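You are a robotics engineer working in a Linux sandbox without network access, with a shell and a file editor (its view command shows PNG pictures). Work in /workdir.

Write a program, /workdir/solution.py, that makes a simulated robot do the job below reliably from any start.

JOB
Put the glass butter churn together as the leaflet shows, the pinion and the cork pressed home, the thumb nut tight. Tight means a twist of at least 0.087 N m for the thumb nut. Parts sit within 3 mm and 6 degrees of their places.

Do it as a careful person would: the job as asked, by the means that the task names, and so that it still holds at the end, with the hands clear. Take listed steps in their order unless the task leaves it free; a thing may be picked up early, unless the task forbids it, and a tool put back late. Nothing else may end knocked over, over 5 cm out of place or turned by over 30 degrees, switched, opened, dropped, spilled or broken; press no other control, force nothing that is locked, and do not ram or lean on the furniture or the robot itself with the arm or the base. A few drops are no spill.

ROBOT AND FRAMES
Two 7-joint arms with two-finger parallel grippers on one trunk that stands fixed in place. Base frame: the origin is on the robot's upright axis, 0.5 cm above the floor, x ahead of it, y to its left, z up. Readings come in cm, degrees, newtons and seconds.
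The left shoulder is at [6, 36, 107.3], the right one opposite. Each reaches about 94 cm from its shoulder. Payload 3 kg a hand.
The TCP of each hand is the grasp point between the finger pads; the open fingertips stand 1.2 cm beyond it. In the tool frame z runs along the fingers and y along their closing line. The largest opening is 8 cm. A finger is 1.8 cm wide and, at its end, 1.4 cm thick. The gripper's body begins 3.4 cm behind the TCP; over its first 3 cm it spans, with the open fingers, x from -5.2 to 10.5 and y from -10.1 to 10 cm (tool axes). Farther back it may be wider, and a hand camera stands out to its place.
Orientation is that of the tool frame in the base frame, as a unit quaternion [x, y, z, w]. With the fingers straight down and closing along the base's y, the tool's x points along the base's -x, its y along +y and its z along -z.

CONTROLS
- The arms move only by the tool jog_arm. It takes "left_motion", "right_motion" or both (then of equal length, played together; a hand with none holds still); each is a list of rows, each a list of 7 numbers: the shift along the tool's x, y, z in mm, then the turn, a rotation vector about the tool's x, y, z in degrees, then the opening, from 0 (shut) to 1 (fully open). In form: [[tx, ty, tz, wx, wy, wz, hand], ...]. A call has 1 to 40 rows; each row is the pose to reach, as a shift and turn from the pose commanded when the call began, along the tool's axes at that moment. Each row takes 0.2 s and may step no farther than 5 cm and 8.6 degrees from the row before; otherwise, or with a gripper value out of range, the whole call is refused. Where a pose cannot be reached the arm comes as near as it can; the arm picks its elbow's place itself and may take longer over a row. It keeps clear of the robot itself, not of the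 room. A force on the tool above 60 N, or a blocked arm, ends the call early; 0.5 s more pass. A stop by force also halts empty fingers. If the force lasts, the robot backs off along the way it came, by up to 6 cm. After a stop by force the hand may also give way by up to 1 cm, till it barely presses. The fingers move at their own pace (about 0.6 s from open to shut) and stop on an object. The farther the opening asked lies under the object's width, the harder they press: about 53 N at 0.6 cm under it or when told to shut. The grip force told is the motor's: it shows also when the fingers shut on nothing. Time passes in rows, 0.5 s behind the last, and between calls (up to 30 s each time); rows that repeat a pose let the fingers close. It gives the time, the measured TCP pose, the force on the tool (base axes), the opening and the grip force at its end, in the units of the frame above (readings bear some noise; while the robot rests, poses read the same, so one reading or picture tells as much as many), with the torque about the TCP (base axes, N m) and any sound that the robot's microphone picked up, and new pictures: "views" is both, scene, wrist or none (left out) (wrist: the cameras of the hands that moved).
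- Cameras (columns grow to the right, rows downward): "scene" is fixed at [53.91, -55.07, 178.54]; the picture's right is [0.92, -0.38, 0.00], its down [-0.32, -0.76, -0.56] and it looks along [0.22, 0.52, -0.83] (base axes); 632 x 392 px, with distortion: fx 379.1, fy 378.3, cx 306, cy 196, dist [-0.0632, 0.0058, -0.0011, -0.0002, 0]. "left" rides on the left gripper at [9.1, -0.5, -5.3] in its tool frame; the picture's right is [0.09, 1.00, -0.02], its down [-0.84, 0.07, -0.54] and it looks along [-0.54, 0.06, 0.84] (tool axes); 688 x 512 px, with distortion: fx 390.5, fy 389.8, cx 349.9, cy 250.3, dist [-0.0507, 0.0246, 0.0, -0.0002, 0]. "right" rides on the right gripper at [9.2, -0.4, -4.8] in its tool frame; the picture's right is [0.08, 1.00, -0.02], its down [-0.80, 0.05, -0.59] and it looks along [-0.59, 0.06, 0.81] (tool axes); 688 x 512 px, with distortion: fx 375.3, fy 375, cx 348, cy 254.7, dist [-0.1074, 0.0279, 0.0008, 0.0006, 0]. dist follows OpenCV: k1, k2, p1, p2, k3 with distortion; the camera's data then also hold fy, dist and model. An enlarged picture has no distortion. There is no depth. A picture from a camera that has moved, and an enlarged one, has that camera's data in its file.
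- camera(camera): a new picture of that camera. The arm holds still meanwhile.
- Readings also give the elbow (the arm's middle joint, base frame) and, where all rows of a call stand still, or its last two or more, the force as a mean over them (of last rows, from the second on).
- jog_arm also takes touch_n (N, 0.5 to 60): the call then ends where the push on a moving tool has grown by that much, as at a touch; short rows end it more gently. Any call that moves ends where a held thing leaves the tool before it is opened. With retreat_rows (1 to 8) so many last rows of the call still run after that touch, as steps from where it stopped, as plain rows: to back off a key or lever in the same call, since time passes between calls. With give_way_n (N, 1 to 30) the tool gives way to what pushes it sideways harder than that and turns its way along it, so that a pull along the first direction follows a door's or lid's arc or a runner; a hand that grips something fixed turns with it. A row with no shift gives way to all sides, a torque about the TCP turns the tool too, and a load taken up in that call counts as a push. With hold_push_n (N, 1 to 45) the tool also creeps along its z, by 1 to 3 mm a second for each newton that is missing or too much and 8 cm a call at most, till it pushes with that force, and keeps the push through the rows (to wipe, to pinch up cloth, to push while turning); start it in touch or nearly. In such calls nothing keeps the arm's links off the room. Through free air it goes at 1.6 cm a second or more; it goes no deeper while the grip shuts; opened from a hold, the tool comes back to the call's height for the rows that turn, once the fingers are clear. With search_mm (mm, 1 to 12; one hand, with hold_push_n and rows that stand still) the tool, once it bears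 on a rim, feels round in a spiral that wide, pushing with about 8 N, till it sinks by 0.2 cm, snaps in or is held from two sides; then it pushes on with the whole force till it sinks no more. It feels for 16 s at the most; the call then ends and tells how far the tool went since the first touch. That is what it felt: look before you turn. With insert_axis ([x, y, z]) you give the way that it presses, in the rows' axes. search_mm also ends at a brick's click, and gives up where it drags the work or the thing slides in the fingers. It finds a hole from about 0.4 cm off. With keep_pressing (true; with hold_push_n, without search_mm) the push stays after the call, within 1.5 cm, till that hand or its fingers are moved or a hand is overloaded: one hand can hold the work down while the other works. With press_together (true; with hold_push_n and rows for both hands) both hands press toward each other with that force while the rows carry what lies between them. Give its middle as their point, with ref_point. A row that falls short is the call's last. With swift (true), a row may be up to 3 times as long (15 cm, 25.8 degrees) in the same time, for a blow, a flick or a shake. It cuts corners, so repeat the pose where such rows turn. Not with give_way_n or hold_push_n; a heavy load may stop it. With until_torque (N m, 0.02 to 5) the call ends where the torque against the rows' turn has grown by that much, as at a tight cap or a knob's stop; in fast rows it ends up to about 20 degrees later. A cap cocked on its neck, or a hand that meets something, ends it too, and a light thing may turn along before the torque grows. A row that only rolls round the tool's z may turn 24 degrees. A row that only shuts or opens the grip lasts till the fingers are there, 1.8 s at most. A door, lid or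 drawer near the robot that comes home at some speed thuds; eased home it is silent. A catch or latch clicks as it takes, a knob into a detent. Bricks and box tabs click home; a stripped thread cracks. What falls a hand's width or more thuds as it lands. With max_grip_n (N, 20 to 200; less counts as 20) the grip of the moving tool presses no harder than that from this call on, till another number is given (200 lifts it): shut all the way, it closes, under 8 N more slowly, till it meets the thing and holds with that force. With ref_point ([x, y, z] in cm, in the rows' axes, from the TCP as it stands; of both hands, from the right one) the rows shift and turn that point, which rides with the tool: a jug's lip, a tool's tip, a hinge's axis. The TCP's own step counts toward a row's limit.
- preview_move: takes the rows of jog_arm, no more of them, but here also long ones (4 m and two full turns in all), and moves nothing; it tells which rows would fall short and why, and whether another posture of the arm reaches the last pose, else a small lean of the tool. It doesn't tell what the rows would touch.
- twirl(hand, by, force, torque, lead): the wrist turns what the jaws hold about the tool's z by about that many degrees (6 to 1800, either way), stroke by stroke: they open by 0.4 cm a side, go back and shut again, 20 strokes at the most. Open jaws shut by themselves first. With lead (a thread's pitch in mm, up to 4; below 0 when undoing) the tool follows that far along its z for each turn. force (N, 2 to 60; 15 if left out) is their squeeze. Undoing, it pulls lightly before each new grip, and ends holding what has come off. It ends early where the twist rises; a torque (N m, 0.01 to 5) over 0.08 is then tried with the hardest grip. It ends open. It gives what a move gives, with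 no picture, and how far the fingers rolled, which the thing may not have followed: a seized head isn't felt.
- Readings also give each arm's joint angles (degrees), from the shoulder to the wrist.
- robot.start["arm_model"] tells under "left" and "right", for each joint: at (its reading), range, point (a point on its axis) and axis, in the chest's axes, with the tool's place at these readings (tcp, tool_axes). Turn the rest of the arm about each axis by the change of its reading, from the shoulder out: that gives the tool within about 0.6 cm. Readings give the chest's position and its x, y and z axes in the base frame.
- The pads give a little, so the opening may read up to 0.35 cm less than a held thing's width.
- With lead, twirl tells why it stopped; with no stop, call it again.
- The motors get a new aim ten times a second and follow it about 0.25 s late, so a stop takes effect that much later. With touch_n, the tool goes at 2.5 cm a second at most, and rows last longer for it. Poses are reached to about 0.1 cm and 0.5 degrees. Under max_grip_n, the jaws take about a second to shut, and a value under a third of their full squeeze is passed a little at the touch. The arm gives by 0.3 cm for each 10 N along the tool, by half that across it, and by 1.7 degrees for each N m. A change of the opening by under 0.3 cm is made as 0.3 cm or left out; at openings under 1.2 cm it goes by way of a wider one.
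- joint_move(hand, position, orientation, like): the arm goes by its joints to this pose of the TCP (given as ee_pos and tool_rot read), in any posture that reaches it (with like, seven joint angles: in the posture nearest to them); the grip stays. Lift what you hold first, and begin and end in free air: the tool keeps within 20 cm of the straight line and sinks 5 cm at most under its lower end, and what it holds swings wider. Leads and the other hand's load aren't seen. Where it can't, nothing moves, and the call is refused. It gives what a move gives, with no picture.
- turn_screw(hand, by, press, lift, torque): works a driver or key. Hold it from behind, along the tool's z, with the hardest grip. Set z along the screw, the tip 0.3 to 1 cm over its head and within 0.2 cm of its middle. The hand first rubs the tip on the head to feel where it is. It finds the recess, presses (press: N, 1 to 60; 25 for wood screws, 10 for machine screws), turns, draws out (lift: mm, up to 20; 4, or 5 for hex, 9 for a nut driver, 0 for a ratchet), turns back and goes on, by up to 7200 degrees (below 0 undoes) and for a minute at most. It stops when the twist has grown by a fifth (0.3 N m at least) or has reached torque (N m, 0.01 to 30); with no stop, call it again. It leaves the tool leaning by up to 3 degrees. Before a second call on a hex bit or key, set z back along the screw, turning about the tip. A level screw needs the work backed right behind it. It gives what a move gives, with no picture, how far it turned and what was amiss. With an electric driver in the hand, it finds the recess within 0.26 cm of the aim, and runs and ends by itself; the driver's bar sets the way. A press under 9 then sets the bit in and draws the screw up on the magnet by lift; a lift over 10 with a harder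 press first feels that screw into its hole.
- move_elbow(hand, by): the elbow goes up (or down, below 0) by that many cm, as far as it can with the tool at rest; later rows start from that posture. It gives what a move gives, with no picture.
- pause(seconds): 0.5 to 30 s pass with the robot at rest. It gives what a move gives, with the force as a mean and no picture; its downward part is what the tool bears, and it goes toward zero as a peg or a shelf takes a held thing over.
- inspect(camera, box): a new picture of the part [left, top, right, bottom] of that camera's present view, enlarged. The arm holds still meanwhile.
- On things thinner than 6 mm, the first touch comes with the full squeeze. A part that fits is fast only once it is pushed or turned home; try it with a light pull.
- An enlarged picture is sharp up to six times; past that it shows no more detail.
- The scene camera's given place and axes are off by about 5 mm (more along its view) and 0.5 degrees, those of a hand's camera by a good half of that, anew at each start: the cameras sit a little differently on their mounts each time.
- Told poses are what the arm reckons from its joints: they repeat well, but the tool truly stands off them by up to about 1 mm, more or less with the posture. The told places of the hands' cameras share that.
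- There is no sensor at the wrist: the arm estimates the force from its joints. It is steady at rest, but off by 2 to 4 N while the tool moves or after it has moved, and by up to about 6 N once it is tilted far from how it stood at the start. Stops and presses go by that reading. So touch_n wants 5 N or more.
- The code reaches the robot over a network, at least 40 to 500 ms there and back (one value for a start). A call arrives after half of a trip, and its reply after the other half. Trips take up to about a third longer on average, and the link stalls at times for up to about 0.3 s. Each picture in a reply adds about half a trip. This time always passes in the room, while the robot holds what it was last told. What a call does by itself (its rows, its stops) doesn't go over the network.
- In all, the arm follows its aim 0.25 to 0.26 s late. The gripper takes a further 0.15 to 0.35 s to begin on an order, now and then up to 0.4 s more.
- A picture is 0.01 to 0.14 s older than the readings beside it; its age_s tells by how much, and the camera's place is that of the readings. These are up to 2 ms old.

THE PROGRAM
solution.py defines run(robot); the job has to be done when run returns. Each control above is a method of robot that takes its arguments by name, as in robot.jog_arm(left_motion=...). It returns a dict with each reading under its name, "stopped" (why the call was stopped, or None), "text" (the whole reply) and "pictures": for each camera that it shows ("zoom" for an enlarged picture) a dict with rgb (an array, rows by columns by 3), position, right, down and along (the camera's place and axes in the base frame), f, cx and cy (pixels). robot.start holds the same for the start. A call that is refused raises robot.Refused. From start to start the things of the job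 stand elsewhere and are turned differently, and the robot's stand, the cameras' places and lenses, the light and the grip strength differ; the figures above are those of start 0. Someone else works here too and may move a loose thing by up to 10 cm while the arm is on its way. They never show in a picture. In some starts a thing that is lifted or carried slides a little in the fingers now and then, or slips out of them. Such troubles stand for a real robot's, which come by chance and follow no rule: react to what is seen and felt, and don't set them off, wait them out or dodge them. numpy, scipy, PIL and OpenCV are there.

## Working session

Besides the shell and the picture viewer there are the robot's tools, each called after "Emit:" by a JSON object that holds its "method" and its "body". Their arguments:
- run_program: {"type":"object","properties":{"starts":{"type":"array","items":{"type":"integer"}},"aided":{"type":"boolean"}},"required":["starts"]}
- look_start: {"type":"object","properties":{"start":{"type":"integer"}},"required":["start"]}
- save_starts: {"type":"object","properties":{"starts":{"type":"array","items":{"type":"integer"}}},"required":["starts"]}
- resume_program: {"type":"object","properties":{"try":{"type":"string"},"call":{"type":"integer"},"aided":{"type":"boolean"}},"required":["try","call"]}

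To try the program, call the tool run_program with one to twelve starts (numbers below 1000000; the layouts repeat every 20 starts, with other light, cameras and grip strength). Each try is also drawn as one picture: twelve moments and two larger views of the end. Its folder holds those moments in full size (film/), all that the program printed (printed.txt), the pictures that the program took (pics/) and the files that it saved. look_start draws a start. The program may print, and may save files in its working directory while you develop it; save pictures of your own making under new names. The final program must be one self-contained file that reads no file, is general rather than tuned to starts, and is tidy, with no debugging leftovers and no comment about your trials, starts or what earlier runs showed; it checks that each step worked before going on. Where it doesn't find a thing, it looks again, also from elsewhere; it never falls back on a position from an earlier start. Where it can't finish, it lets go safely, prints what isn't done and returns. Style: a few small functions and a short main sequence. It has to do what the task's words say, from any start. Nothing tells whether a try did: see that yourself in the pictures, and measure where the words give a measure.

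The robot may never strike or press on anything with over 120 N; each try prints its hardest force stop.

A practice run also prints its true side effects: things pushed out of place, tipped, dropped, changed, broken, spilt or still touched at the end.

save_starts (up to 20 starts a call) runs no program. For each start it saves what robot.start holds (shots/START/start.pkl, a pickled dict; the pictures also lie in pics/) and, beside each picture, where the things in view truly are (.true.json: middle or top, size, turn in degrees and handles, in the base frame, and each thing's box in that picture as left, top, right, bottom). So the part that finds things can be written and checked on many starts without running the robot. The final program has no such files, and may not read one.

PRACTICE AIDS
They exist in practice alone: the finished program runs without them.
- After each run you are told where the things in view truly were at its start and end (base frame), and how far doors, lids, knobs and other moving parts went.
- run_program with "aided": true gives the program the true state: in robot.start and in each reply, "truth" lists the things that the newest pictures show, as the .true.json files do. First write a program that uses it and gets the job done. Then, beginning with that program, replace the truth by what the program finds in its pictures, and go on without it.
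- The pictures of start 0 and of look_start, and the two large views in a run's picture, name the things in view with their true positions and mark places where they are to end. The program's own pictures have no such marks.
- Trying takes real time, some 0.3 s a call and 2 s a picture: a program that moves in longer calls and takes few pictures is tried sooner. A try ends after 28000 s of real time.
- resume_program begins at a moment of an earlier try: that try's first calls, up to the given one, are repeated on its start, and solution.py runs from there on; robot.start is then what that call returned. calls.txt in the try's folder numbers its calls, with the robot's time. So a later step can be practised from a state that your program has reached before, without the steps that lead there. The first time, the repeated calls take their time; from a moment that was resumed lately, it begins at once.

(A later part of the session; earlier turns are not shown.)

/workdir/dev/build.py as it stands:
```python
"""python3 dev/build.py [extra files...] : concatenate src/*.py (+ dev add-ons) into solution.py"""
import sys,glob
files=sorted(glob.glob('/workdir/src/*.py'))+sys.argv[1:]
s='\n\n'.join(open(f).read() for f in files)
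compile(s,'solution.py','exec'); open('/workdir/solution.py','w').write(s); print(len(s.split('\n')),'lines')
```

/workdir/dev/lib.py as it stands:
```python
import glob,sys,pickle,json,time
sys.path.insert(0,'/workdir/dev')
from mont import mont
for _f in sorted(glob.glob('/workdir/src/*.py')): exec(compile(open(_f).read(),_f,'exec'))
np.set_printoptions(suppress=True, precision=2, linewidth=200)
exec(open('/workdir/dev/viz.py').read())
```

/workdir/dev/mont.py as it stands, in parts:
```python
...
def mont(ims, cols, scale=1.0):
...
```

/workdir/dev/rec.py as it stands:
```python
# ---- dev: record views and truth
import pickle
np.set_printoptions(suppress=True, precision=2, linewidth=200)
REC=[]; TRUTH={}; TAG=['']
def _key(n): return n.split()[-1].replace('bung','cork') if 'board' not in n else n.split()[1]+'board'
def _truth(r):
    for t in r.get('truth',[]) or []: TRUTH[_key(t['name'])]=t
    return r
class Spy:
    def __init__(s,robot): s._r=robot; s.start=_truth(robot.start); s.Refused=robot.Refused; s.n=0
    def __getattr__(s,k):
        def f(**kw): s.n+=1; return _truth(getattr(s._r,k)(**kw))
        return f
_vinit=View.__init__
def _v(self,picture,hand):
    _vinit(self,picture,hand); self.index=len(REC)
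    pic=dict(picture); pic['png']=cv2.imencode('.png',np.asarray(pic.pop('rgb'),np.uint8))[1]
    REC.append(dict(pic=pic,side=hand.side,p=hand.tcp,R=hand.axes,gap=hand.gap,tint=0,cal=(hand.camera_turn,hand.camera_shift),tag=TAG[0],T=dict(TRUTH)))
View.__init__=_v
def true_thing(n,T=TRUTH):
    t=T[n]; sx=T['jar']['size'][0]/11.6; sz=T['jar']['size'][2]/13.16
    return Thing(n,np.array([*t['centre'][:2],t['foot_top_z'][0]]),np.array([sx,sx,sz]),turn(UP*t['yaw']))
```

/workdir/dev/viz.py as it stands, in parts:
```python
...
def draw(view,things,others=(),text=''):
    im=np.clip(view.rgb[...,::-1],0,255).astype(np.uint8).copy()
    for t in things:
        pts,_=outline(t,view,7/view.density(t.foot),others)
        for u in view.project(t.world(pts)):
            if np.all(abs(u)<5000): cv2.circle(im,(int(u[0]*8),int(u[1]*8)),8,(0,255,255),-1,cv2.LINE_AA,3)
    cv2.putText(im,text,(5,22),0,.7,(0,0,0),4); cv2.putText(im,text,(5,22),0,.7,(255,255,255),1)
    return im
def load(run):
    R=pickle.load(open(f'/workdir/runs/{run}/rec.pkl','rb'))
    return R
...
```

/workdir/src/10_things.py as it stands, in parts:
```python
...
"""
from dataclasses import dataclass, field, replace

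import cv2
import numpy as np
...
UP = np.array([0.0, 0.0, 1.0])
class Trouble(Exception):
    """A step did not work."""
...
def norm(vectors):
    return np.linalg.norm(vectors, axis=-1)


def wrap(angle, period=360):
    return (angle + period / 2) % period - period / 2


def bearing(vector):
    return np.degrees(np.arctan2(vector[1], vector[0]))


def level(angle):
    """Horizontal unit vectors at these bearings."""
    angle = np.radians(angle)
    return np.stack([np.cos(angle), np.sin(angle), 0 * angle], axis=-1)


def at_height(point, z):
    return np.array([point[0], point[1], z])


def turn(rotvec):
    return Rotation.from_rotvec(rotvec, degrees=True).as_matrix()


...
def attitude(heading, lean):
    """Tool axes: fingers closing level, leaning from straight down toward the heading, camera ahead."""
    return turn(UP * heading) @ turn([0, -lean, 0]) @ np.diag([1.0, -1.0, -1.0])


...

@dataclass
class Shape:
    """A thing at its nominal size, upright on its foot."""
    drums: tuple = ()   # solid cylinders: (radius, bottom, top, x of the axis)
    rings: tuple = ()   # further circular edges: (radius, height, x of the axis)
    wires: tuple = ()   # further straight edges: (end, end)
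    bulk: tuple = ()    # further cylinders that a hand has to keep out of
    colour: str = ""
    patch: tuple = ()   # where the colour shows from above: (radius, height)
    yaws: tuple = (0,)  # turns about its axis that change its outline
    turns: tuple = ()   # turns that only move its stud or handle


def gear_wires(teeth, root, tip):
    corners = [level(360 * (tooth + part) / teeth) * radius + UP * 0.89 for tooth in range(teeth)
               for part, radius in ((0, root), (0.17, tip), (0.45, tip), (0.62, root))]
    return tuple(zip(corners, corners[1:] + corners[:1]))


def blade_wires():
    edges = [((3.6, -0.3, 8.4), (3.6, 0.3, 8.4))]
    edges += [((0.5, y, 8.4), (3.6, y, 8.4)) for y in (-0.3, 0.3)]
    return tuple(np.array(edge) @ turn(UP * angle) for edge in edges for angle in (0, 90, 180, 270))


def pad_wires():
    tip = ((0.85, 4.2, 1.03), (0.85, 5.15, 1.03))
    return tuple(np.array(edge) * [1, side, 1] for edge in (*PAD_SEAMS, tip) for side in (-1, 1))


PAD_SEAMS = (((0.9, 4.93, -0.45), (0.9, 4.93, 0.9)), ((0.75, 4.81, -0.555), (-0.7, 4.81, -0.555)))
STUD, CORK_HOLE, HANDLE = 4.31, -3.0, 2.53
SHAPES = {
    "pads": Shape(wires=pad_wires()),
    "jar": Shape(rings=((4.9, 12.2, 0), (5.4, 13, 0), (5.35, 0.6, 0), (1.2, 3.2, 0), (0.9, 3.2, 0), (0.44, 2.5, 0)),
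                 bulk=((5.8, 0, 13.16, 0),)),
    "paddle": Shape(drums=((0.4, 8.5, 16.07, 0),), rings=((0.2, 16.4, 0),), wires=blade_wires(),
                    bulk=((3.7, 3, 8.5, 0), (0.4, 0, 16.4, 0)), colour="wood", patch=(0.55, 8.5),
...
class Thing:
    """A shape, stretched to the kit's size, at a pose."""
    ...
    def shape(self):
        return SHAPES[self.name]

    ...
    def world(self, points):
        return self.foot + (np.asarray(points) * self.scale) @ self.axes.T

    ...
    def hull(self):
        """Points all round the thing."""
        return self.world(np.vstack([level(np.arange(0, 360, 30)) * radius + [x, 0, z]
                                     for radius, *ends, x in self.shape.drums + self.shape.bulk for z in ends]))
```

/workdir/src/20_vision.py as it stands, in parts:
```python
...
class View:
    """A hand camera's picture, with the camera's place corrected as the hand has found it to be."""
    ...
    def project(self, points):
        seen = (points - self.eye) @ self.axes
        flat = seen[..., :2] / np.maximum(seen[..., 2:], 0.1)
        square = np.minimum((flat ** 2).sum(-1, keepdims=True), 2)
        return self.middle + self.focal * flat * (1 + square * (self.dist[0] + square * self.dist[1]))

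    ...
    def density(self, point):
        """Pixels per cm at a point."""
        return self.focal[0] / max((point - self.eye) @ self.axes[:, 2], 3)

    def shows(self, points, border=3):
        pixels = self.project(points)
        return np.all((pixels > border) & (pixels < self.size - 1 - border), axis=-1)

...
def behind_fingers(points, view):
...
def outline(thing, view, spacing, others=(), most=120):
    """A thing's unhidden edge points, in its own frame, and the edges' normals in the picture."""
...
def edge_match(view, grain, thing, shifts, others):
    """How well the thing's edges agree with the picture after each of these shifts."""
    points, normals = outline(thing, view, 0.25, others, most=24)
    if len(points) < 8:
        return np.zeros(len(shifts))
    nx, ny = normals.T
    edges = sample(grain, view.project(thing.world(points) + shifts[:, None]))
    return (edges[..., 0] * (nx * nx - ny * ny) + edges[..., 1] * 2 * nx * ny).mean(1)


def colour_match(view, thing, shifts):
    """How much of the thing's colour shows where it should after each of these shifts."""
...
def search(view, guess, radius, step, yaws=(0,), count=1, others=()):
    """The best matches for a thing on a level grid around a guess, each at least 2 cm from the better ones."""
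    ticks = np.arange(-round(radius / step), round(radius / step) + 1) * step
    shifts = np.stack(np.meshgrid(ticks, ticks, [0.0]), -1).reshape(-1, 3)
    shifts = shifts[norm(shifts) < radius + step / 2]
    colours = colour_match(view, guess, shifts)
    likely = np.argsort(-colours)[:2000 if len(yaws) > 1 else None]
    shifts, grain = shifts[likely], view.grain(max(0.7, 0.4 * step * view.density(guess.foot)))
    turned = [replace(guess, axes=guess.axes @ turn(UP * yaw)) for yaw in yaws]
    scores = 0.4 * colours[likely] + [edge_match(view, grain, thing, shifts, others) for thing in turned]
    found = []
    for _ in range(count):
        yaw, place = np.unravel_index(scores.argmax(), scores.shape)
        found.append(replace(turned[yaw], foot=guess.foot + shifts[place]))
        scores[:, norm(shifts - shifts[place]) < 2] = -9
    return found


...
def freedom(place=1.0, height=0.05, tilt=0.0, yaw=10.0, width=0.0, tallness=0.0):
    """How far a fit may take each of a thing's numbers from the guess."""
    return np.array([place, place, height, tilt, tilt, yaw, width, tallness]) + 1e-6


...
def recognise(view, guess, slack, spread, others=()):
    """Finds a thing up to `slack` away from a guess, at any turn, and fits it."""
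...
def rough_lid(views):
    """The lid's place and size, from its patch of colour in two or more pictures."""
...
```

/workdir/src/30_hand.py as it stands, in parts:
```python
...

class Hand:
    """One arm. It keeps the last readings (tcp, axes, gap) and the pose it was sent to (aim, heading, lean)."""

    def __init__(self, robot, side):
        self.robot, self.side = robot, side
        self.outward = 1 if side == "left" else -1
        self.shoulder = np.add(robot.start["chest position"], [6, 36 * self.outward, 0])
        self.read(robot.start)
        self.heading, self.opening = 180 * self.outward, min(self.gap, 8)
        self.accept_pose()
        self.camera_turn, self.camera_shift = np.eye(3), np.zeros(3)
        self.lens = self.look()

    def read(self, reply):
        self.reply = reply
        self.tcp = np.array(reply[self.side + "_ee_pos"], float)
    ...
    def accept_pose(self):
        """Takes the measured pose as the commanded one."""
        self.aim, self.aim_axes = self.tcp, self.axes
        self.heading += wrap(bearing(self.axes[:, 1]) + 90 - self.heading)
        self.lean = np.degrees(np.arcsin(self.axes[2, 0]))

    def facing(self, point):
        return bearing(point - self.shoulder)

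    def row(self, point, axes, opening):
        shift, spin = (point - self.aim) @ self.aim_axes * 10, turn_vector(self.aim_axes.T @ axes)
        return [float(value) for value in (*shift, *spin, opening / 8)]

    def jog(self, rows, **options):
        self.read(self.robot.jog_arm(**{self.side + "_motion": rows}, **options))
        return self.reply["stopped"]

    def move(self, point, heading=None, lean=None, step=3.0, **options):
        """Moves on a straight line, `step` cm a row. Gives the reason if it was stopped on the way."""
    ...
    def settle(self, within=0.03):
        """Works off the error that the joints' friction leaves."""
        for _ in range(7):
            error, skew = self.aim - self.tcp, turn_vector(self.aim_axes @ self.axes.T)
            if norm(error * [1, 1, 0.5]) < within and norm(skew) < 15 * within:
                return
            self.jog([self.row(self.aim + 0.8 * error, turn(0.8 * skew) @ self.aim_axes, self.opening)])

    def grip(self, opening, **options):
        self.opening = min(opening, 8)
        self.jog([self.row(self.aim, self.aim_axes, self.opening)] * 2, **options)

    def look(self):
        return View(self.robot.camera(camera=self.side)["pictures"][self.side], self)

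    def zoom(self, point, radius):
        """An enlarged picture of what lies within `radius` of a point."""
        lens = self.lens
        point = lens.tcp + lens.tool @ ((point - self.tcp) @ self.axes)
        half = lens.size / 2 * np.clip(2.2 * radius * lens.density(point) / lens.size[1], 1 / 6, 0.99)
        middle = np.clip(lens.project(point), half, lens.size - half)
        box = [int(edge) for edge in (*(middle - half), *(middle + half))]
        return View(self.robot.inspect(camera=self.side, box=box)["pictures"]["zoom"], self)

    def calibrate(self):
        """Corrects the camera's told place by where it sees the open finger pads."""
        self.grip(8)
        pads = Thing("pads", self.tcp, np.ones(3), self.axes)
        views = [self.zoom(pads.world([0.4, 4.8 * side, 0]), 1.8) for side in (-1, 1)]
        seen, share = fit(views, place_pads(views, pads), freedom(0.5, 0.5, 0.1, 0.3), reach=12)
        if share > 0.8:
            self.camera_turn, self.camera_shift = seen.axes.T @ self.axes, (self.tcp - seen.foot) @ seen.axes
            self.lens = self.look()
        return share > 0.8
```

View /tmp/a.png

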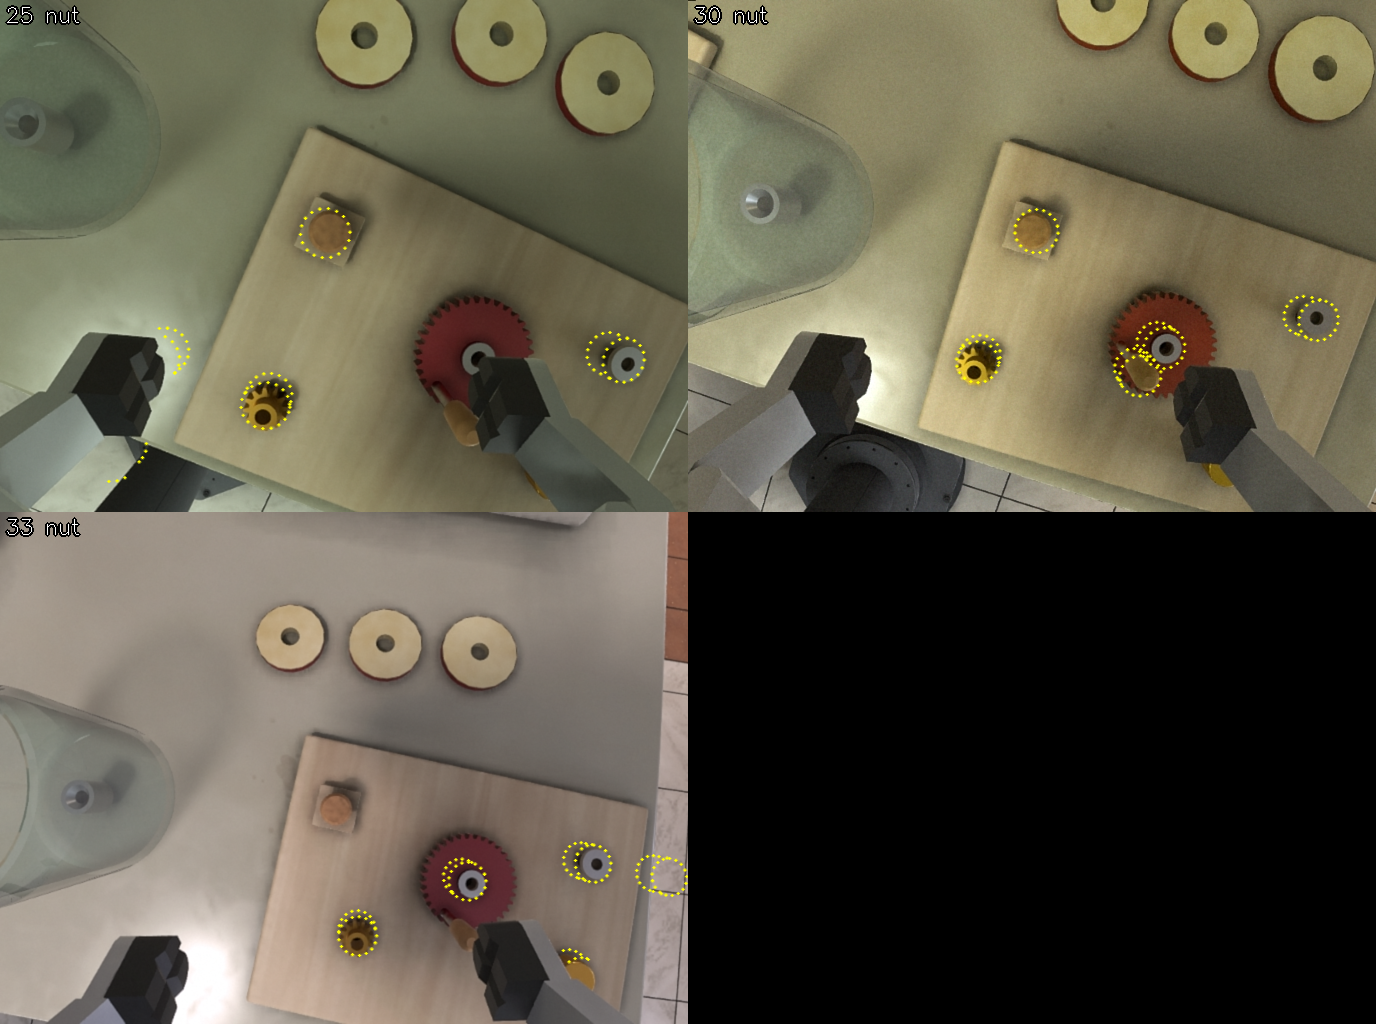

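```bash
cd /workdir && python3 - <<'E'
s=open('/workdir/src/20_vision.py').read()
s=s.replace('''    """How well the thing's edges agree with the picture after each of these shifts."""
    points, normals = outline(thing, view, 0.25, others, most=24)
    if len(points) < 8:
        return np.zeros(len(shifts))
''','''    """How many of the thing's edge points agree with the picture after each of these shifts, and out of how many."""
    points, normals = outline(thing, view, 0.25, others, most=24)
    if len(points) < 8:
        return np.zeros(len(shifts)), 8
''').replace("2 * nx * ny).mean(1)","2 * nx * ny).sum(1), len(points)")
s=s.replace('''    scores = 0.4 * colours[likely] + [edge_match(view, grain, thing, shifts, others) for thing in turned]
''','''    agreeing, totals = zip(*(edge_match(view, grain, thing, shifts, others) for thing in turned))
    scores = 0.4 * colours[likely] + np.array(agreeing) / np.mean(totals)
''').replace("    colours = colour_match(view, guess, shifts)\n","    colours = colour_match(view, guess, shifts) if radius > 3 else np.zeros(len(shifts))\n")
open('/workdir/src/20_vision.py','w').write(s)
s=open('/workdir/src/30_hand.py').read()
a=s.index("    def zoom("); b=s.index("    def calibrate")
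s=s[:a]+'''    def zoom(self, points, margin):
        """An enlarged picture of these points and a margin around them."""
        lens = self.lens
        points = lens.tcp + (points - self.tcp) @ self.axes @ lens.tool.T
        pixels, margin = lens.project(points), margin * lens.density(points.mean(0))
        low, high = np.clip([pixels.min(0) - margin, pixels.max(0) + margin], 0, lens.size)
        half = lens.size / 2 * np.clip(max((high - low) / lens.size), 1 / 6, 0.99)
        middle = np.clip((low + high) / 2, half, lens.size - half)
        box = [int(edge) for edge in (*(middle - half), *(middle + half))]
        return View(self.robot.inspect(camera=self.side, box=box)["pictures"]["zoom"], self)

'''+s[b:]
s=s.replace("pads.world([0.4, 4.8 * side, 0]), 1.8)","pads.world([[0.4, 4.8 * side, 0]]), 2)")
s=s.replace('''        self.lens = self.look()

    def read''','''        self.lens = self.look()
        self.hold = None

    def read''')
s=s.replace('''    def row(self''','''    def spare_reach(self, point, heading, lean):
        """How much farther the wrist could be from the shoulder at this pose."""
        along = attitude(heading, lean)[:, 2]
        wrist = point - 20.7 * along - self.shoulder
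        return 71.9 - np.hypot(wrist @ along, norm(np.cross(wrist, along)) - 8.8)

    def headings(self, point, lean):
        """The headings that the wrist can take over a point."""
        return self.facing(point) + self.outward * (np.arange(-40, 76, 5) if lean > 10 else np.arange(-25, 286, 5))

    @property
    def held(self):
        """The thing in the fingers, in the base frame (`hold` has it in the tool's)."""
        return self.hold and replace(self.hold, foot=self.tcp + self.axes @ self.hold.foot,
                                     axes=self.axes @ self.hold.axes)

    @held.setter
    def held(self, thing):
        self.hold = thing and replace(thing, foot=(thing.foot - self.tcp) @ self.axes, axes=self.axes.T @ thing.axes)

    def row(self''')
s=s.replace('''class Hand:''','''@lru_cache
def gripper_points(opening):
    """Points that fill the fingers, the gripper, its camera and the wrist, in the tool frame."""
    y = opening / 2
    blocks = (((-0.9, 0.9), (y, y + 1.4), (-0.6, 1.1)), ((-1.1, 1.1), (y + 0.3, y + 2), (-1.9, -1)),
              ((-1.1, 1.1), (y + 0.3, y + 2.6), (-3.4, -2.3)), ((-2, 2), (0, 10.3), (-4, -3.4)),
              ((-2.8, 2.8), (0, 10.3), (-9, -5)), ((-5.2, -3.2), (0, 1.6), (-8, -4)),
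              ((3.5, 6.5), (0, 2), (-6, -5)), ((7.2, 10.8), (0, 2.4), (-5, -3.4)), ((-4.5, 4.5), (0, 4.5), (-14, -10)))
    grids = [np.meshgrid(*(np.linspace(a, b, int(b - a) + 2) for a, b in block)) for block in blocks]
    half = np.vstack([np.reshape(grid, (3, -1)).T for grid in grids])
    return np.vstack([half, half * [1, -1, 1]])


class Hand:''')
open('/workdir/src/30_hand.py','w').write(s)
s=open('/workdir/src/10_things.py').read()
s=s.replace("from dataclasses import dataclass, field, replace\n","from dataclasses import dataclass, field, replace\nfrom functools import lru_cache\n")
s+='''

@dataclass
class Step:
    """How a part is taken and where it goes. Heights on the part and on its base are nominal."""
    side: str           # the hand that fits it
    rest: float         # the height of its foot over the counter as it is laid out
    grip: tuple         # x of the gripped axis, and the height that the fingertips come down to
    width: float        # the width there
    squeeze: float      # newtons
    base: str           # what it goes on
    seat: tuple         # x and height of its foot on the base
    entry: float        # the height on the base at which it has to be threaded on
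    press: float = 0    # newtons that press it home


STEPS = {
    "paddle": Step("left", 1.0, (0, 14.0), 0.8, 40, "jar", (0, 1.0), 3.25),
    "lid": Step("left", 1.0, (0, 1.75), 2.4, 60, "jar", (0, 12.15), 17.4),
    "pinion": Step("right", 1.0, (0, 0.3), 2.0, 60, "lid", (0, 3.25), 5.25, 45),
    "wheel": Step("right", 2.0, (HANDLE, 3.9), 1.2, 50, "lid", (STUD, 3.12), 5.78),
    "washer": Step("right", 2.0, (0, -0.7), 2.1, 30, "lid", (STUD, 4.43), 5.78),
    "nut": Step("right", 1.0, (0, 0.3), 2.55, 40, "lid", (STUD, 5.48), 5.78),
    "cork": Step("right", 1.2, (0, 0.95), 2.2, 60, "lid", (CORK_HOLE, 0.9), 1.5, 45),
}


def grip_point(part, heading, lean):
    """Where the TCP goes to take a part."""
    x, tips = STEPS[part.name].grip
    depth = 1.1 * np.cos(np.radians(lean)) + 0.9 * np.sin(np.radians(lean))
    return part.world([x, 0, tips + depth / part.scale[2]]) - level(heading) * 0.3 * min(lean / 35, 1)
'''
open('/workdir/src/10_things.py','w').write(s)
E
cat > src/40_bench.py <<'E'
# ---------------------------------------------------------------- the bench

STATIONS = ((66, 24), (66, 6), (70, 40), (74, 18), (56, 30), (66, -10))   # x, and y toward the hand's own side
FOUND = 0.5   # the share of its edges that a thing has to show


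class Bench:
    """Where the things were last seen, and how a hand looks at them and gets about among them."""

    def __init__(self, robot):
        self.hands = {side: Hand(robot, side) for side in ("left", "right")}
        self.things, self.fitted = {}, []
        self.counter, self.scale = None, np.ones(3)
        self.ceiling = min(hand.tcp[2] for hand in self.hands.values()) - 3

    def cylinders(self, without=None):
        return np.vstack([np.zeros((0, 4))] + [thing.cylinders() for name, thing in self.things.items()
                                               if name != without])

    def lowest(self, hand, point, heading, lean, margin):
        """The lowest height of the TCP over a point at which the hand and its load clear everything."""
        if self.counter is None:
            return self.ceiling
        body = np.vstack([gripper_points(round(hand.gap, 1))] + ([hand.hold.hull()] if hand.hold else []))
        body = body @ attitude(heading, lean).T + at_height(point, 0)
        radii = np.zeros(len(body))
        if hand.hold:
            body = np.vstack([body, at_height(point, 0) + attitude(heading, lean) @ hand.hold.foot])
            radii = np.append(radii, hand.hold.cylinders()[:, 3].max())
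        posts = self.cylinders()
        near = norm(body[:, None, :2] - posts[:, :2]) < radii[:, None] + posts[:, 3] + margin
        ground = np.where(near, posts[:, 2], 0).max(1, initial=self.counter + 2.2)
        return (ground - body[:, 2]).max() + margin / 2

    def travel(self, hand, point, heading, lean):
        """Goes over the things to a point, or to as near above it as is clear."""
        start, goal = np.array([*hand.aim, hand.heading, hand.lean]), np.array([*point, heading, lean])
        span = norm((goal - start)[:2]) + norm((goal - start)[3:]) / 5
        height = max(self.lowest(hand, at[:3], *at[3:], 1.2 if span < 10 else 3.5)
                     for at in np.linspace(start, goal, int(span / 1.5) + 2))
        end = at_height(point, max(point[2], self.lowest(hand, point, heading, lean, 1.2)))
        stopped = hand.aim[2] < height - 0.05 and hand.move(at_height(hand.aim, height))
        stopped = stopped or hand.move(at_height(end, max(height, end[2])), heading, lean)
        stopped = stopped or end[2] < height - 0.05 and hand.move(end)
        if stopped:
            raise Trouble(f"the {hand.side} hand was stopped on its way: {stopped}")

    def park(self, hand):
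        self.travel(hand, np.array([58, 36 * hand.outward, self.ceiling]), 0, 35)

    def note(self, thing):
        """Keeps a thing's pose; what is fitted on it goes along."""
        old = self.things.get(thing.name)
        self.things[thing.name] = thing
        churn = ["jar"] + self.fitted
        if old and thing.name == ("lid" if "lid" in churn else "jar"):
            spin = thing.axes @ old.axes.T
            for other in (self.things[name] for name in churn if name != thing.name and name in self.things):
                other.foot, other.axes = thing.foot + spin @ (other.foot - old.foot), spin @ other.axes

    def glance(self, hand, guess, slack, spread):
        """Looks for a thing near a guess from where the hand is. Gives the thing, or None, and the picture."""
        turned = [replace(guess, axes=guess.axes @ turn(UP * yaw)).hull() for yaw in (0, 90, 180, 270)]
        view = hand.zoom(np.vstack(turned), slack + 0.2)
        others = [thing for thing in (hand.held, *self.things.values()) if thing and thing.name != guess.name]
        seen, share = recognise(view, guess, slack, spread, others)
        return seen if share > FOUND else None, view

    def spot(self, hand, view, name):
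        """Tries the likeliest places for a thing in a wide picture."""
        rests = (STEPS[name].seat[1],) if name in self.fitted else (STEPS[name].rest, 0) if name in STEPS else (0,)
        for rest in rests:
            middle = Thing(name, at_height(view.eye, self.counter + rest * self.scale[2]), self.scale)
            for guess in search(view, middle, 28, 0.25, middle.shape.yaws, count=3):
                in_view = view.shows(guess.hull()) & ~behind_fingers(guess.hull(), view)
                if in_view.mean() > 0.8 and colour_match(view, guess, np.zeros((1, 3)))[0] > 0.2:
                    seen = self.glance(hand, guess, 1.0, freedom(height=0.3))[0]
                    if seen:
                        return seen
        return None

    def scan(self, hand, names):
        """Looks for things from one place after another, till all are found."""
        missing = list(names)
        known = [self.things[name].foot - [8, 0, 0] for name in missing[:1] if name in self.things]
        for station in known + [np.array([x, y * hand.outward, 0]) for x, y in STATIONS]:
            self.travel(hand, at_height(station, self.ceiling), hand.facing(station), max(hand.lean, 35))
            view = hand.look()
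            for seen in filter(None, [self.spot(hand, view, name) for name in missing]):
                self.note(seen)
                missing.remove(seen.name)
            if not missing:
                return
        raise Trouble("could not find the " + ", the ".join(missing))

    def behold(self, hand, name, point, heading, lean, spread):
        """Looks closely at a thing, with the TCP at a point or above it; hunts for it if it is gone."""
        self.travel(hand, point, heading, lean)
        seen, view = self.glance(hand, self.things[name], 1.0, spread)
        if not seen:
            self.scan(hand, [name])
            raise Trouble(f"the {name} was not where it had been")
        self.note(seen)
        return view

    def examine(self, hand, name, heading, lean, spread):
        """Measures a loose part from two sides, the second with the fingers over it, and checks that it lies still."""
        views, places = [], []
        for back in (4, 0):
            point = grip_point(self.things[name], heading, lean) - level(heading) * back + UP * (2 + back / 2)
            views.append(self.behold(hand, name, point, heading, lean, spread))
            places.append(grip_point(self.things[name], heading, lean))
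        if norm((places[1] - places[0])[:2]) > 0.3:
            raise Trouble(f"the {name} does not lie still")
        self.note(fit(views, self.things[name], spread)[0])
        return self.things[name]

    def survey(self):
        """Calibrates the cameras, finds the counter's height and the kit's size, and then every part."""
        left, right = self.hands.values()
        for hand in (right, left):
            calibrated = hand.calibrate()
            self.park(hand)
            if not (calibrated or hand.calibrate()):
                raise Trouble(f"the {hand.side} camera does not see its fingers")
        views, lid = [], None
        for station in (np.array([x, y, self.ceiling]) for x, y in STATIONS):
            self.travel(left, station, left.facing(station), 35)
            views.append(left.look())
            lid = rough_lid(views)
            lid = lid and self.glance(left, fit(views, lid, freedom(height=1, width=0.1))[0], 0.6,
                                      freedom(width=0.05, tallness=0.05))[0]
            if lid:
                break
        else:
            raise Trouble("could not find the lid")
        self.take_measure(lid)
        self.scan(left, ["jar", "paddle"])
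        for name, spread in (("lid", freedom(height=0.5, width=0.01, tallness=0.05)),
                             ("paddle", freedom(height=0.03, tallness=0.03))):
            self.take_measure(self.examine(left, name, left.facing(self.things[name].foot), 35, spread))

    def take_measure(self, part):
        """Takes the kit's size and the counter's height from a part that stands on its board."""
        self.scale, self.counter = part.scale, part.foot[2] - STEPS[part.name].rest * part.scale[2]
        self.ceiling = self.counter + 25
        self.note(part)
        for thing in self.things.values():
            thing.scale = self.scale
E
cat > src/50_job.py <<'E'
# ---------------------------------------------------------------- choosing how to hold the hand

def seat_of(bench, name):
    """A part as it is to sit on its base."""
    step = STEPS[name]
    base = bench.things[step.base]
    yaw = base.yaw
    if name == "lid":   # the stud points away from the hand that will turn the nut, a little toward the other's way
        hand = nearer_hand(bench)
        yaw = hand.facing(base.foot) + 15 * hand.outward
    return Thing(name, base.world([step.seat[0], 0, step.seat[1]]), bench.scale, turn(UP * yaw))


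def nearer_hand(bench):
    return min(bench.hands.values(), key=lambda hand: norm(bench.things["jar"].foot - hand.shoulder))


def opening_for(part):
    return round(max(STEPS[part.name].width * part.scale[0] + 1.1, 2.6), 1)


def strain(bench, hand, part, heading, lean, rise):
    """How awkward a grip is: crowded, near the end of the arm's reach (up to `rise` above it), or askew."""
    point = grip_point(part, heading, lean)
    posts = np.vstack([bench.cylinders(without=part.name), part.cylinders()])
    posts = posts[norm(posts[:, :2] - grip_point(part, heading, 0)[:2]) > posts[:, 3]]
    body = point + gripper_points(opening_for(part)) @ attitude(heading, lean).T
    room = np.maximum(norm(body[:, None, :2] - posts[:, :2]) - posts[:, 3], body[:, 2:] - posts[:, 2]).min(0)
    spare = min(hand.spare_reach(point + UP * z, heading, lean) for z in (0, rise))
    return (10 * (room.min(initial=9) < 0.1 or spare < 0.2) + 0.4 * (np.maximum(1.2 - room, 0) ** 2).sum()
            + 0.2 * max(2.5 - spare, 0) + abs(heading - hand.facing(point)) * (lean + 3) / 8000)


def plan(bench, hand, part, goal, leans, any_turn):
    """The least awkward way to bring a part to a goal: strain, lean, heading to take it, heading to leave it."""
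    rise = 15 if part.name == "paddle" else 8 if part.name == "lid" else 4
    options = []
    for lean in leans:
        takes, leaves = hand.headings(part.foot, lean), hand.headings(goal.foot, lean)
        costs = np.add.outer([strain(bench, hand, part, heading, lean, rise) for heading in takes],
                             [strain(bench, hand, goal, heading, lean, rise) for heading in leaves])
        if not any_turn:
            costs += (wrap(leaves - takes[:, None] - goal.yaw + part.yaw) / (25 if part.name == "lid" else 8)) ** 2
        take, leave = np.unravel_index(costs.argmin(), costs.shape)
        options.append((costs.min() + 0.01 * abs(lean - leans[0]), lean, takes[take], leaves[leave]))
    return min(options)


# ---------------------------------------------------------------- handling a part

def check_hold(hand):
    """Measures how the part sits in the fingers."""
    part = hand.held
    if hand.gap < 0.5 * STEPS[part.name].width:
        raise Trouble(f"the {part.name} is not in the fingers")
    view = hand.zoom(part.hull(), 0.6)
    pivot = grip_point(part, hand.heading, hand.lean)
    guesses = [replace(part, foot=pivot + spin @ (part.foot - pivot), axes=spin @ part.axes)
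               for spin in (turn(UP * yaw) for yaw in ((0, -5, 5, -10, 10) if part.shape.wires or part.shape.turns else (0,)))]
    seen, share = max((fit([view], search(view, guess, 0.4, 0.05)[0], freedom(0.3, 0.2, 2), reach=12)
                       for guess in guesses), key=lambda found: found[1])
    if share < FOUND - 0.1:
        raise Trouble(f"the {part.name} does not sit well in the fingers")
    hand.held = seen


def pick(bench, hand, name, heading, lean):
    step = STEPS[name]
    hand.grip(opening_for(bench.things[name]))
    part = bench.examine(hand, name, heading, lean, freedom(height=0.2, tilt=0 if name == "paddle" else 0.5))
    point = grip_point(part, heading, lean)
    hand.move(at_height(point, hand.aim[2]))
    if hand.move(point, step=0.5, touch_n=10):
        raise Trouble(f"the fingers met something over the {name}")
    hand.settle(0.05)
    hand.held = bench.things.pop(name)
    hand.grip(0, max_grip_n=step.squeeze)
    hand.move(hand.aim + UP * 2.5, step=0.8)
    check_hold(hand)


def pose_for(hand, goal, heading, keyed):
    """The TCP's place, heading and lean that stand the held part upright at a goal."""
    lean = np.degrees(np.arctan2(hand.hold.axes[0, 2], -hand.hold.axes[2, 2]))
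    lean = hand.lean if abs(lean - hand.lean) < 1 else lean
    if keyed:
        heading += wrap(goal.yaw - bearing(attitude(heading, lean) @ hand.hold.axes[:, 0]))
    return goal.foot - attitude(heading, lean) @ hand.hold.foot, heading, lean


def lower(hand, height):
    """Lowers the held part till it bears on something. Gives how far above this height its foot stays."""
    for _ in range(2):
        hand.move(hand.aim - UP * (hand.held.foot[2] - height + 0.4), step=0.25, touch_n=7)
        if hand.held.foot[2] - height < 0.15:
            break
    return hand.held.foot[2] - height


def release(bench, hand):
    part = hand.held
    hand.grip(opening_for(part))
    hand.held = None
    bench.things[part.name] = part
    hand.move(hand.aim + UP * 2.5, step=1)


def turn_round(bench, hand, name, yaw):
    """Lifts a part with the hand upright and puts it down again, turned toward a yaw."""
    goal = replace(bench.things[name], axes=turn(UP * yaw))
    _, lean, take, leave = plan(bench, hand, bench.things[name], goal, (0,), any_turn=False)
    pick(bench, hand, name, take, lean)
    point, leave, lean = pose_for(hand, goal, leave, keyed=False)
    bench.travel(hand, point, leave, lean)
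    lower(hand, goal.foot[2])
    release(bench, hand)


def take_up(bench, hand, name):
    """Picks a part up so that it can be fitted. Gives the heading to fit it with."""
    leans, keyed = (35, 41, 47), bool(SHAPES[name].turns)
    for _ in range(3):
        part, seat = bench.things[name], seat_of(bench, name)
        least, _, best_take, best_leave = plan(bench, hand, replace(part, axes=seat.axes), seat, leans, any_turn=True)
        cost, lean, take, leave = plan(bench, hand, part, seat, leans, any_turn=not keyed)
        if cost < least + 1:
            break
        turn_round(bench, hand, name, seat.yaw + best_take - best_leave)
    pick(bench, hand, name, take, lean)
    return leave


def find_entry(bench, hand, name, heading):
    """Looks past the held part at the point where it has to be threaded on."""
    step, seat = STEPS[name], seat_of(bench, name)
    point, heading, lean = pose_for(hand, seat, heading, keyed=name == "wheel")
    back = 2.8 + hand.hold.cylinders()[:, 3].max()
    point = point + UP * ((step.entry - step.seat[1]) * bench.scale[2] + 1.5) - level(heading) * back
    bench.behold(hand, step.base, point, heading, lean, freedom(height=0.1))
    entry = bench.things[step.base].world([step.seat[0], 0, step.entry])
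    if name == "lid":
        paddle = bench.glance(hand, bench.things["paddle"], 0.3, freedom(0.1, 0.05, 3))[0]
        return paddle.world([0, 0, 16.4]) if paddle else entry
    if step.seat[0] == STUD:
        view = hand.zoom(entry[None], 1.2)
        stud = Thing("stud", bench.things["lid"].world([STUD, 0, 0]), bench.scale)
        stud, share = recognise(view, stud, 0.15, freedom(0.1, 0.02))
        return stud.world([0, 0, step.entry]) if share > FOUND else entry
    return entry


def thread_on(bench, hand, name, heading):
    """Brings the held part over its place and down onto it."""
    step = STEPS[name]
    for trial in range(8):
        entry = find_entry(bench, hand, name, heading) + (trial > 1) * 0.1 * level(trial * 140)
        seat = seat_of(bench, name)
        above = replace(seat, foot=entry + UP * 0.4)
        bench.travel(hand, *pose_for(hand, above, heading, keyed=name == "wheel"))
        check_hold(hand)
        point, heading, lean = pose_for(hand, above, heading, keyed=name == "wheel")
        hand.move(at_height(point, hand.aim[2]), heading, lean)
        if not hand.move(point, step=0.5, touch_n=10):
            hand.settle()
            if lower(hand, seat.foot[2]) < (0.6 if step.press else 0.2):
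                return
        hand.move(at_height(hand.aim, max(point[2], hand.aim[2]) + 0.5), step=0.5)
    raise Trouble(f"the {name} does not go on")


def press_home(hand, force):
    hand.jog([hand.row(hand.aim, hand.aim_axes, hand.opening)] * 10, hold_push_n=force,
             insert_axis=[float(value) for value in -UP @ hand.aim_axes])
    hand.accept_pose()


def check_seat(bench, hand, name):
    """Looks whether a part sits in its place."""
    base, heading = STEPS[name].base, hand.heading
    point = at_height(bench.things[base].foot, hand.aim[2] + 2) - level(heading) * 5
    bench.behold(hand, base if name != "lid" else name, point, heading, hand.lean, freedom(height=0.1))
    seat = seat_of(bench, name)
    seen = bench.glance(hand, seat, 0.6, freedom(height=0.3, tilt=2))[0]
    if not seen or norm(seen.foot - seat.foot) > 0.3 or seen.tilt > 6:
        print("CHECK FAILED", name)
    bench.things[name] = seen or seat


def install(bench, name):
    hand = bench.hands[STEPS[name].side]
    thread_on(bench, hand, name, take_up(bench, hand, name))
    if STEPS[name].press:
        press_home(hand, STEPS[name].press)
    release(bench, hand)
    bench.fitted.append(name)
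    check_seat(bench, hand, name)


def run(robot):
    bench = Bench(robot)
    left, right = bench.hands.values()
    bench.survey()
    for name in ("paddle", "lid"):
        install(bench, name)
    bench.park(left)
    bench.scan(right, ["wheel", "pinion", "washer", "nut", "cork"])
    for name in ("pinion", "wheel", "washer", "nut", "cork"):
        install(bench, name)
E
cat > dev/log.py <<'E'
# ---- dev: logging
import time as _time
FITS=[]; DEPTH=[0]; CLOCK=[0,None]
def say(*a): print(f'{CLOCK[0]:5.0f} #{CLOCK[1].n}'+' '*DEPTH[0],*a)
def _fmt(x):
    if isinstance(x,Thing):
        s=f'{x.name}{x.foot} y{x.yaw:.0f} t{x.tilt:.1f}'
        if x.name in TRUTH and 'jar' in TRUTH: t=true_thing(x.name); s+=f' ERR{x.foot-t.foot} y{wrap(x.yaw-t.yaw):.0f} t{TRUTH[x.name]["tilt"]}'
        return s
    if isinstance(x,(float,np.floating)): return f'{x:.2f}'
    if isinstance(x,(tuple,list)): return ' '.join(_fmt(y) for y in x)
    if isinstance(x,View): return f'v{x.index}'
    if isinstance(x,(Bench,Hand)) or x is None or isinstance(x,np.ndarray) and x.size>3: return ''
    return str(x)
def _trace(owner,name,enter=False,extra=None):
    f=owner[name] if isinstance(owner,dict) else getattr(owner,name)
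    def g(*a,**k):
        if enter: say('>',name,_fmt(a)); DEPTH[0]+=1
        try: r=f(*a,**k)
        except Trouble as e: say('TROUBLE in',name,e); raise
        finally: DEPTH[0]-=enter
        if not enter: say(name,_fmt(r),extra(*a,**k) if extra else '')
        return r
    owner.__setitem__(name,g) if isinstance(owner,dict) else setattr(owner,name,g)
_fit=fit
def fit(views,guess,spread,others=(),reach=8):
    t,q=_fit(views,guess,spread,others,reach); FITS.append(([v.index for v in views],dict(vars(t)),q,[dict(vars(o)) for o in others],dict(vars(guess)))); return t,q
def _best(): return f'q{max(f[2] for f in FITS if f[0]==FITS[-1][0]):.2f} v{FITS[-1][0]}'
_jog=Hand.jog
def _j(self,rows,**k):
    r=_jog(self,rows,**k); CLOCK[0]=self.reply['time']; heard=[l for l in self.reply['text'].split('\n') if l.startswith('heard')]
    if r or heard or 'hold_push_n' in k: say('  jog',k.keys()-{'insert_axis'},str(r)[:90],*heard,self.tcp,'f',self.reply[self.side+'_wrist_force'],'gap',self.gap)
    return r
Hand.jog=_j
G=globals()
for n in ('install','turn_round','pick','thread_on','check_seat','screw_nut','recover','put_back'):
    if n in G: _trace(G,n,True)
for n in ('plan','lower','rough_lid'): _trace(G,n)
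_trace(G,'find_entry',extra=lambda b,h,n,*a:(_best(),true_thing('lid').world([STEPS[n].seat[0],0,STEPS[n].entry]) if TRUTH else ''))
_trace(G,'check_hold',extra=lambda h,*a:f'{_fmt(h.held)} {_best()} gap {h.gap} in hand {h.hold.foot}')
_trace(Bench,'glance',extra=lambda b,h,g,*a:f'({g.name} q{FITS[-1][2]:.2f})'); _trace(Bench,'examine'); _trace(Bench,'scan',True)
_trace(Bench,'take_measure',extra=lambda b,p:f'{b.counter:.2f} {b.scale*100}'+(f' true {true_thing("jar").foot[2]} {true_thing("jar").scale*100}' if 'jar' in TRUTH else ''))
_trace(Hand,'calibrate',extra=lambda h:(h.camera_shift,_best()))
_run=run
def run(robot):
    CLOCK[1]=robot=Spy(robot); t0=_time.process_time()
    try: _run(robot)
    finally:
        say('END cpu',round(_time.process_time()-t0),'pics',len(REC)); pickle.dump(REC,open('rec.pkl','wb')); pickle.dump(FITS,open('fits.pkl','wb'))
E
cat > dev/show.py <<'E'
"""show.py run view... : draws the best fits on recorded views"""
exec(open('/workdir/dev/lib.py').read())
run=sys.argv[1]; R=load(run); F=pickle.load(open(f'/workdir/runs/{run}/fits.pkl','rb')); ims=[]
for a in sys.argv[2:]:
    i=int(a.rstrip('r')); f=[x for x in F if x[0]==[i]]
    if f and a[-1]!='r': b=max(f,key=lambda x:x[2]); ims.append(draw(view(R[i]),[Thing(**b[1])],[Thing(**o) for o in b[3]],f'{i} {b[1]["name"]} {b[2]:.2f}'))
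    else: ims.append(draw(view(R[i]),[],text=str(i)))
n=len(ims); cv2.imwrite('/tmp/a.png',mont(ims,2 if n<5 else 3 if n<10 else 4,.9 if n<5 else .7 if n<10 else .55))
E
python3 dev/build.py dev/rec.py dev/log.py
```

```text
1011 lines
```

Emit:
{"method": "run_program", "body": {"starts": [40], "aided": true}}

```text
start 40: the program crashed; ended at 183 s after 159 calls; force stops 0; side effects: churn wheel is still touched; picture: runs/016_start40/film.png
truly, at the start (base frame, cm): butter churn jar middle [74.2, -1.8, 89.0], turned -174.0 degrees; churn paddle middle [72.4, 32.0, 91.3], turned 119.0 degrees; churn lid middle [69.7, 22.2, 86.6], turned 137.0 degrees; crank wheel middle [72.2, -27.2, 87.8], turned 147.0 degrees; steel washer middle [74.5, -35.5, 85.1], turned -3.0 degrees; cork bung middle [75.5, -18.4, 85.2], turned -125.0 degrees; brass pinion middle [65.5, -16.7, 84.9], turned 60.0 degrees; thumb nut middle [64.6, -35.7, 84.8], turned 95.0 degrees; churn lid board middle [69.3, 26.1, 84.7], turned -86.0 degrees; churn gear board middle [70.5, -27.1, 84.1], turned -93.0 degrees; breakfast bowl middle [89.3, 15.8, 86.5], turned 1.0 degrees; apple ring middle [88.6, -28.9, 83.5], turned 1.0 degrees
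truly, at the end (base frame, cm): butter churn jar middle [74.3, -1.8, 89.0], turned -174.0 degrees; churn paddle middle [74.3, -1.8, 91.3], turned 93.0 degrees; churn lid middle [74.3, -1.9, 96.5], turned 3.0 degrees; crank wheel middle [72.3, -27.2, 87.8], turned 147.0 degrees; steel washer middle [74.5, -35.5, 85.1], turned -3.0 degrees; cork bung middle [75.5, -18.4, 85.2], turned -125.0 degrees; brass pinion middle [74.3, -1.9, 97.6], turned 68.0 degrees; thumb nut middle [64.6, -35.7, 84.8], turned 95.0 degrees; churn gear board middle [70.5, -27.1, 84.1], turned -93.0 degrees; apple ring middle [87.9, -21.9, 83.5], turned 1.0 degrees; apple ring middle [88.6, -28.9, 83.5], turned 1.0 degrees; apple ring middle [87.3, -15.0, 83.5], turned 1.0 degrees; churn lid board middle [69.3, 26.1, 84.7], turned -86.0 degrees; fruit dryer bottom tray middle [106.3, -21.9, 90.5], slid to 0.0 (shut 0.0, open 16.5); lettuce heart middle [87.5, 43.6, 85.8], turned 3.0 degrees; fruit dryer middle tray middle [106.3, -21.9, 95.6], slid to 0.0 (shut 0.0, open 16.5)
truly, parts that move: kitchen scale tare button slides from 0 (shut) to 2 (open) mm: -0 at the start, -0 to -0 on the way, -0 at the end; salad spinner crank turns from 0 (shut) to 360 (open) degrees: -0 at the start, -0 to -0 on the way, -0 at the end; fruit dryer heat dial turns from 0 (shut) to 210 (open) degrees: 0 at the start, 0 to 0 on the way, 0 at the end; fruit dryer top tray slides from 0 (shut) to 165 (open) mm: 0 at the start, 0 to 0 on the way, 0 at the end; larder cupboard drawer slides from 0 (shut) to 558 (open) mm: 0 at the start, 0 to 0 on the way, 0 at the end; linen unit second drawer slides from 0 (shut) to 558 (open) mm: 0 at the start, 0 to 0 on the way, 0 at the end; fruit dryer middle tray slides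 from 0 (shut) to 165 (open) mm: 0 at the start, 0 to 0 on the way, 0 at the end; fruit dryer bottom tray slides from 0 (shut) to 165 (open) mm: 0 at the start, 0 to 0 on the way, 0 at the end
 [-2.7, -1.8, 44.7] gap 1.65
  171 #148  > check_seat   pinion
  172 #150   glance lid[74.35 -1.93 94.04] y4 t0.1 ERR[ 0.05 -0.03  0.04] y1 t0 v49 (lid q0.81)
  172 #151   glance pinion[74.35 -1.84 96.92] y9 t0.3 ERR[0.05 0.06 0.12] y-59 t0 v50 (pinion q0.93)
  172 #151 > install  wheel
  172 #151  plan 0.00 35 7.51 25.40 
  172 #151  plan 34.72 47 47.51 -49.60 
  172 #151  > turn_round   wheel -14.32
  172 #151   plan 0.08 0 32.51 -127.49 
  172 #151   > pick   wheel 32.51 0
  178 #155    glance wheel[ 72.32 -27.2   85.03] y147 t1.3 ERR[ 0.12 -0.    0.03] y0 t0 v51 (wheel q0.79)
  180 #157    glance wheel[ 72.37 -27.16  85.06] y147 t0.3 ERR[0.17 0.04 0.06] y0 t0 v52 (wheel q0.74)
  180 #157    examine wheel[ 72.31 -27.22  84.99] y147 t1.3 ERR[ 0.11 -0.02 -0.01] y0 t0 
  183 #159      jog {'touch_n'} stopped in row 6 (right hand): the force on the tool changed by as much as was asked; the  [ 69.92 -26.15  87.49] f [-1.1, 0.2, -0.6] gap 2.57
  183 #159    TROUBLE in pick the fingers met something over the wheel
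  183 #159   TROUBLE in turn_round the fingers met something over the wheel
  183 #159  TROUBLE in install the fingers met something over the wheel
  183 #159 END cpu 14 pics 53
Traceback (most recent call last):
  File "solution.py", line 1008, in run
    try: _run(robot)
         ~~~~^^^^^^^
  File "solution.py", line 935, in run
    install(bench, name)
    ~~~~~~~^^^^^^^^^^^^^
  File "solution.py", line 980, in g
    try: r=f(*a,**k)
           ~^^^^^^^^
  File "solution.py", line 918, in install
    thread_on(bench, hand, name, take_up(bench, hand, name))
                                 ~~~~~~~^^^^^^^^^^^^^^^^^^^
  File "solution.py", line 855, in take_up
    turn_round(bench, hand, name, seat.yaw + best_take - best_leave)
    ~~~~~~~~~~^^^^^^^^^^^^^^^^^^^^^^^^^^^^^^^^^^^^^^^^^^^^^^^^^^^^^^
  File "solution.py", line 980, in g
    try: r=f(*a,**k)
           ~^^^^^^^^
  File "solution.py", line 839, in turn_round
    pick(bench, hand, name, take, lean)
    ~~~~^^^^^^^^^^^^^^^^^^^^^^^^^^^^^^^
  File "solution.py", line 980, in g
    try: r=f(*a,**k)
           ~^^^^^^^^
  File "solution.py", line 801, in pick
    raise Trouble(f"the fingers met something over the {name}")
<run_path>.Trouble: the fingers met something over the wheel
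```

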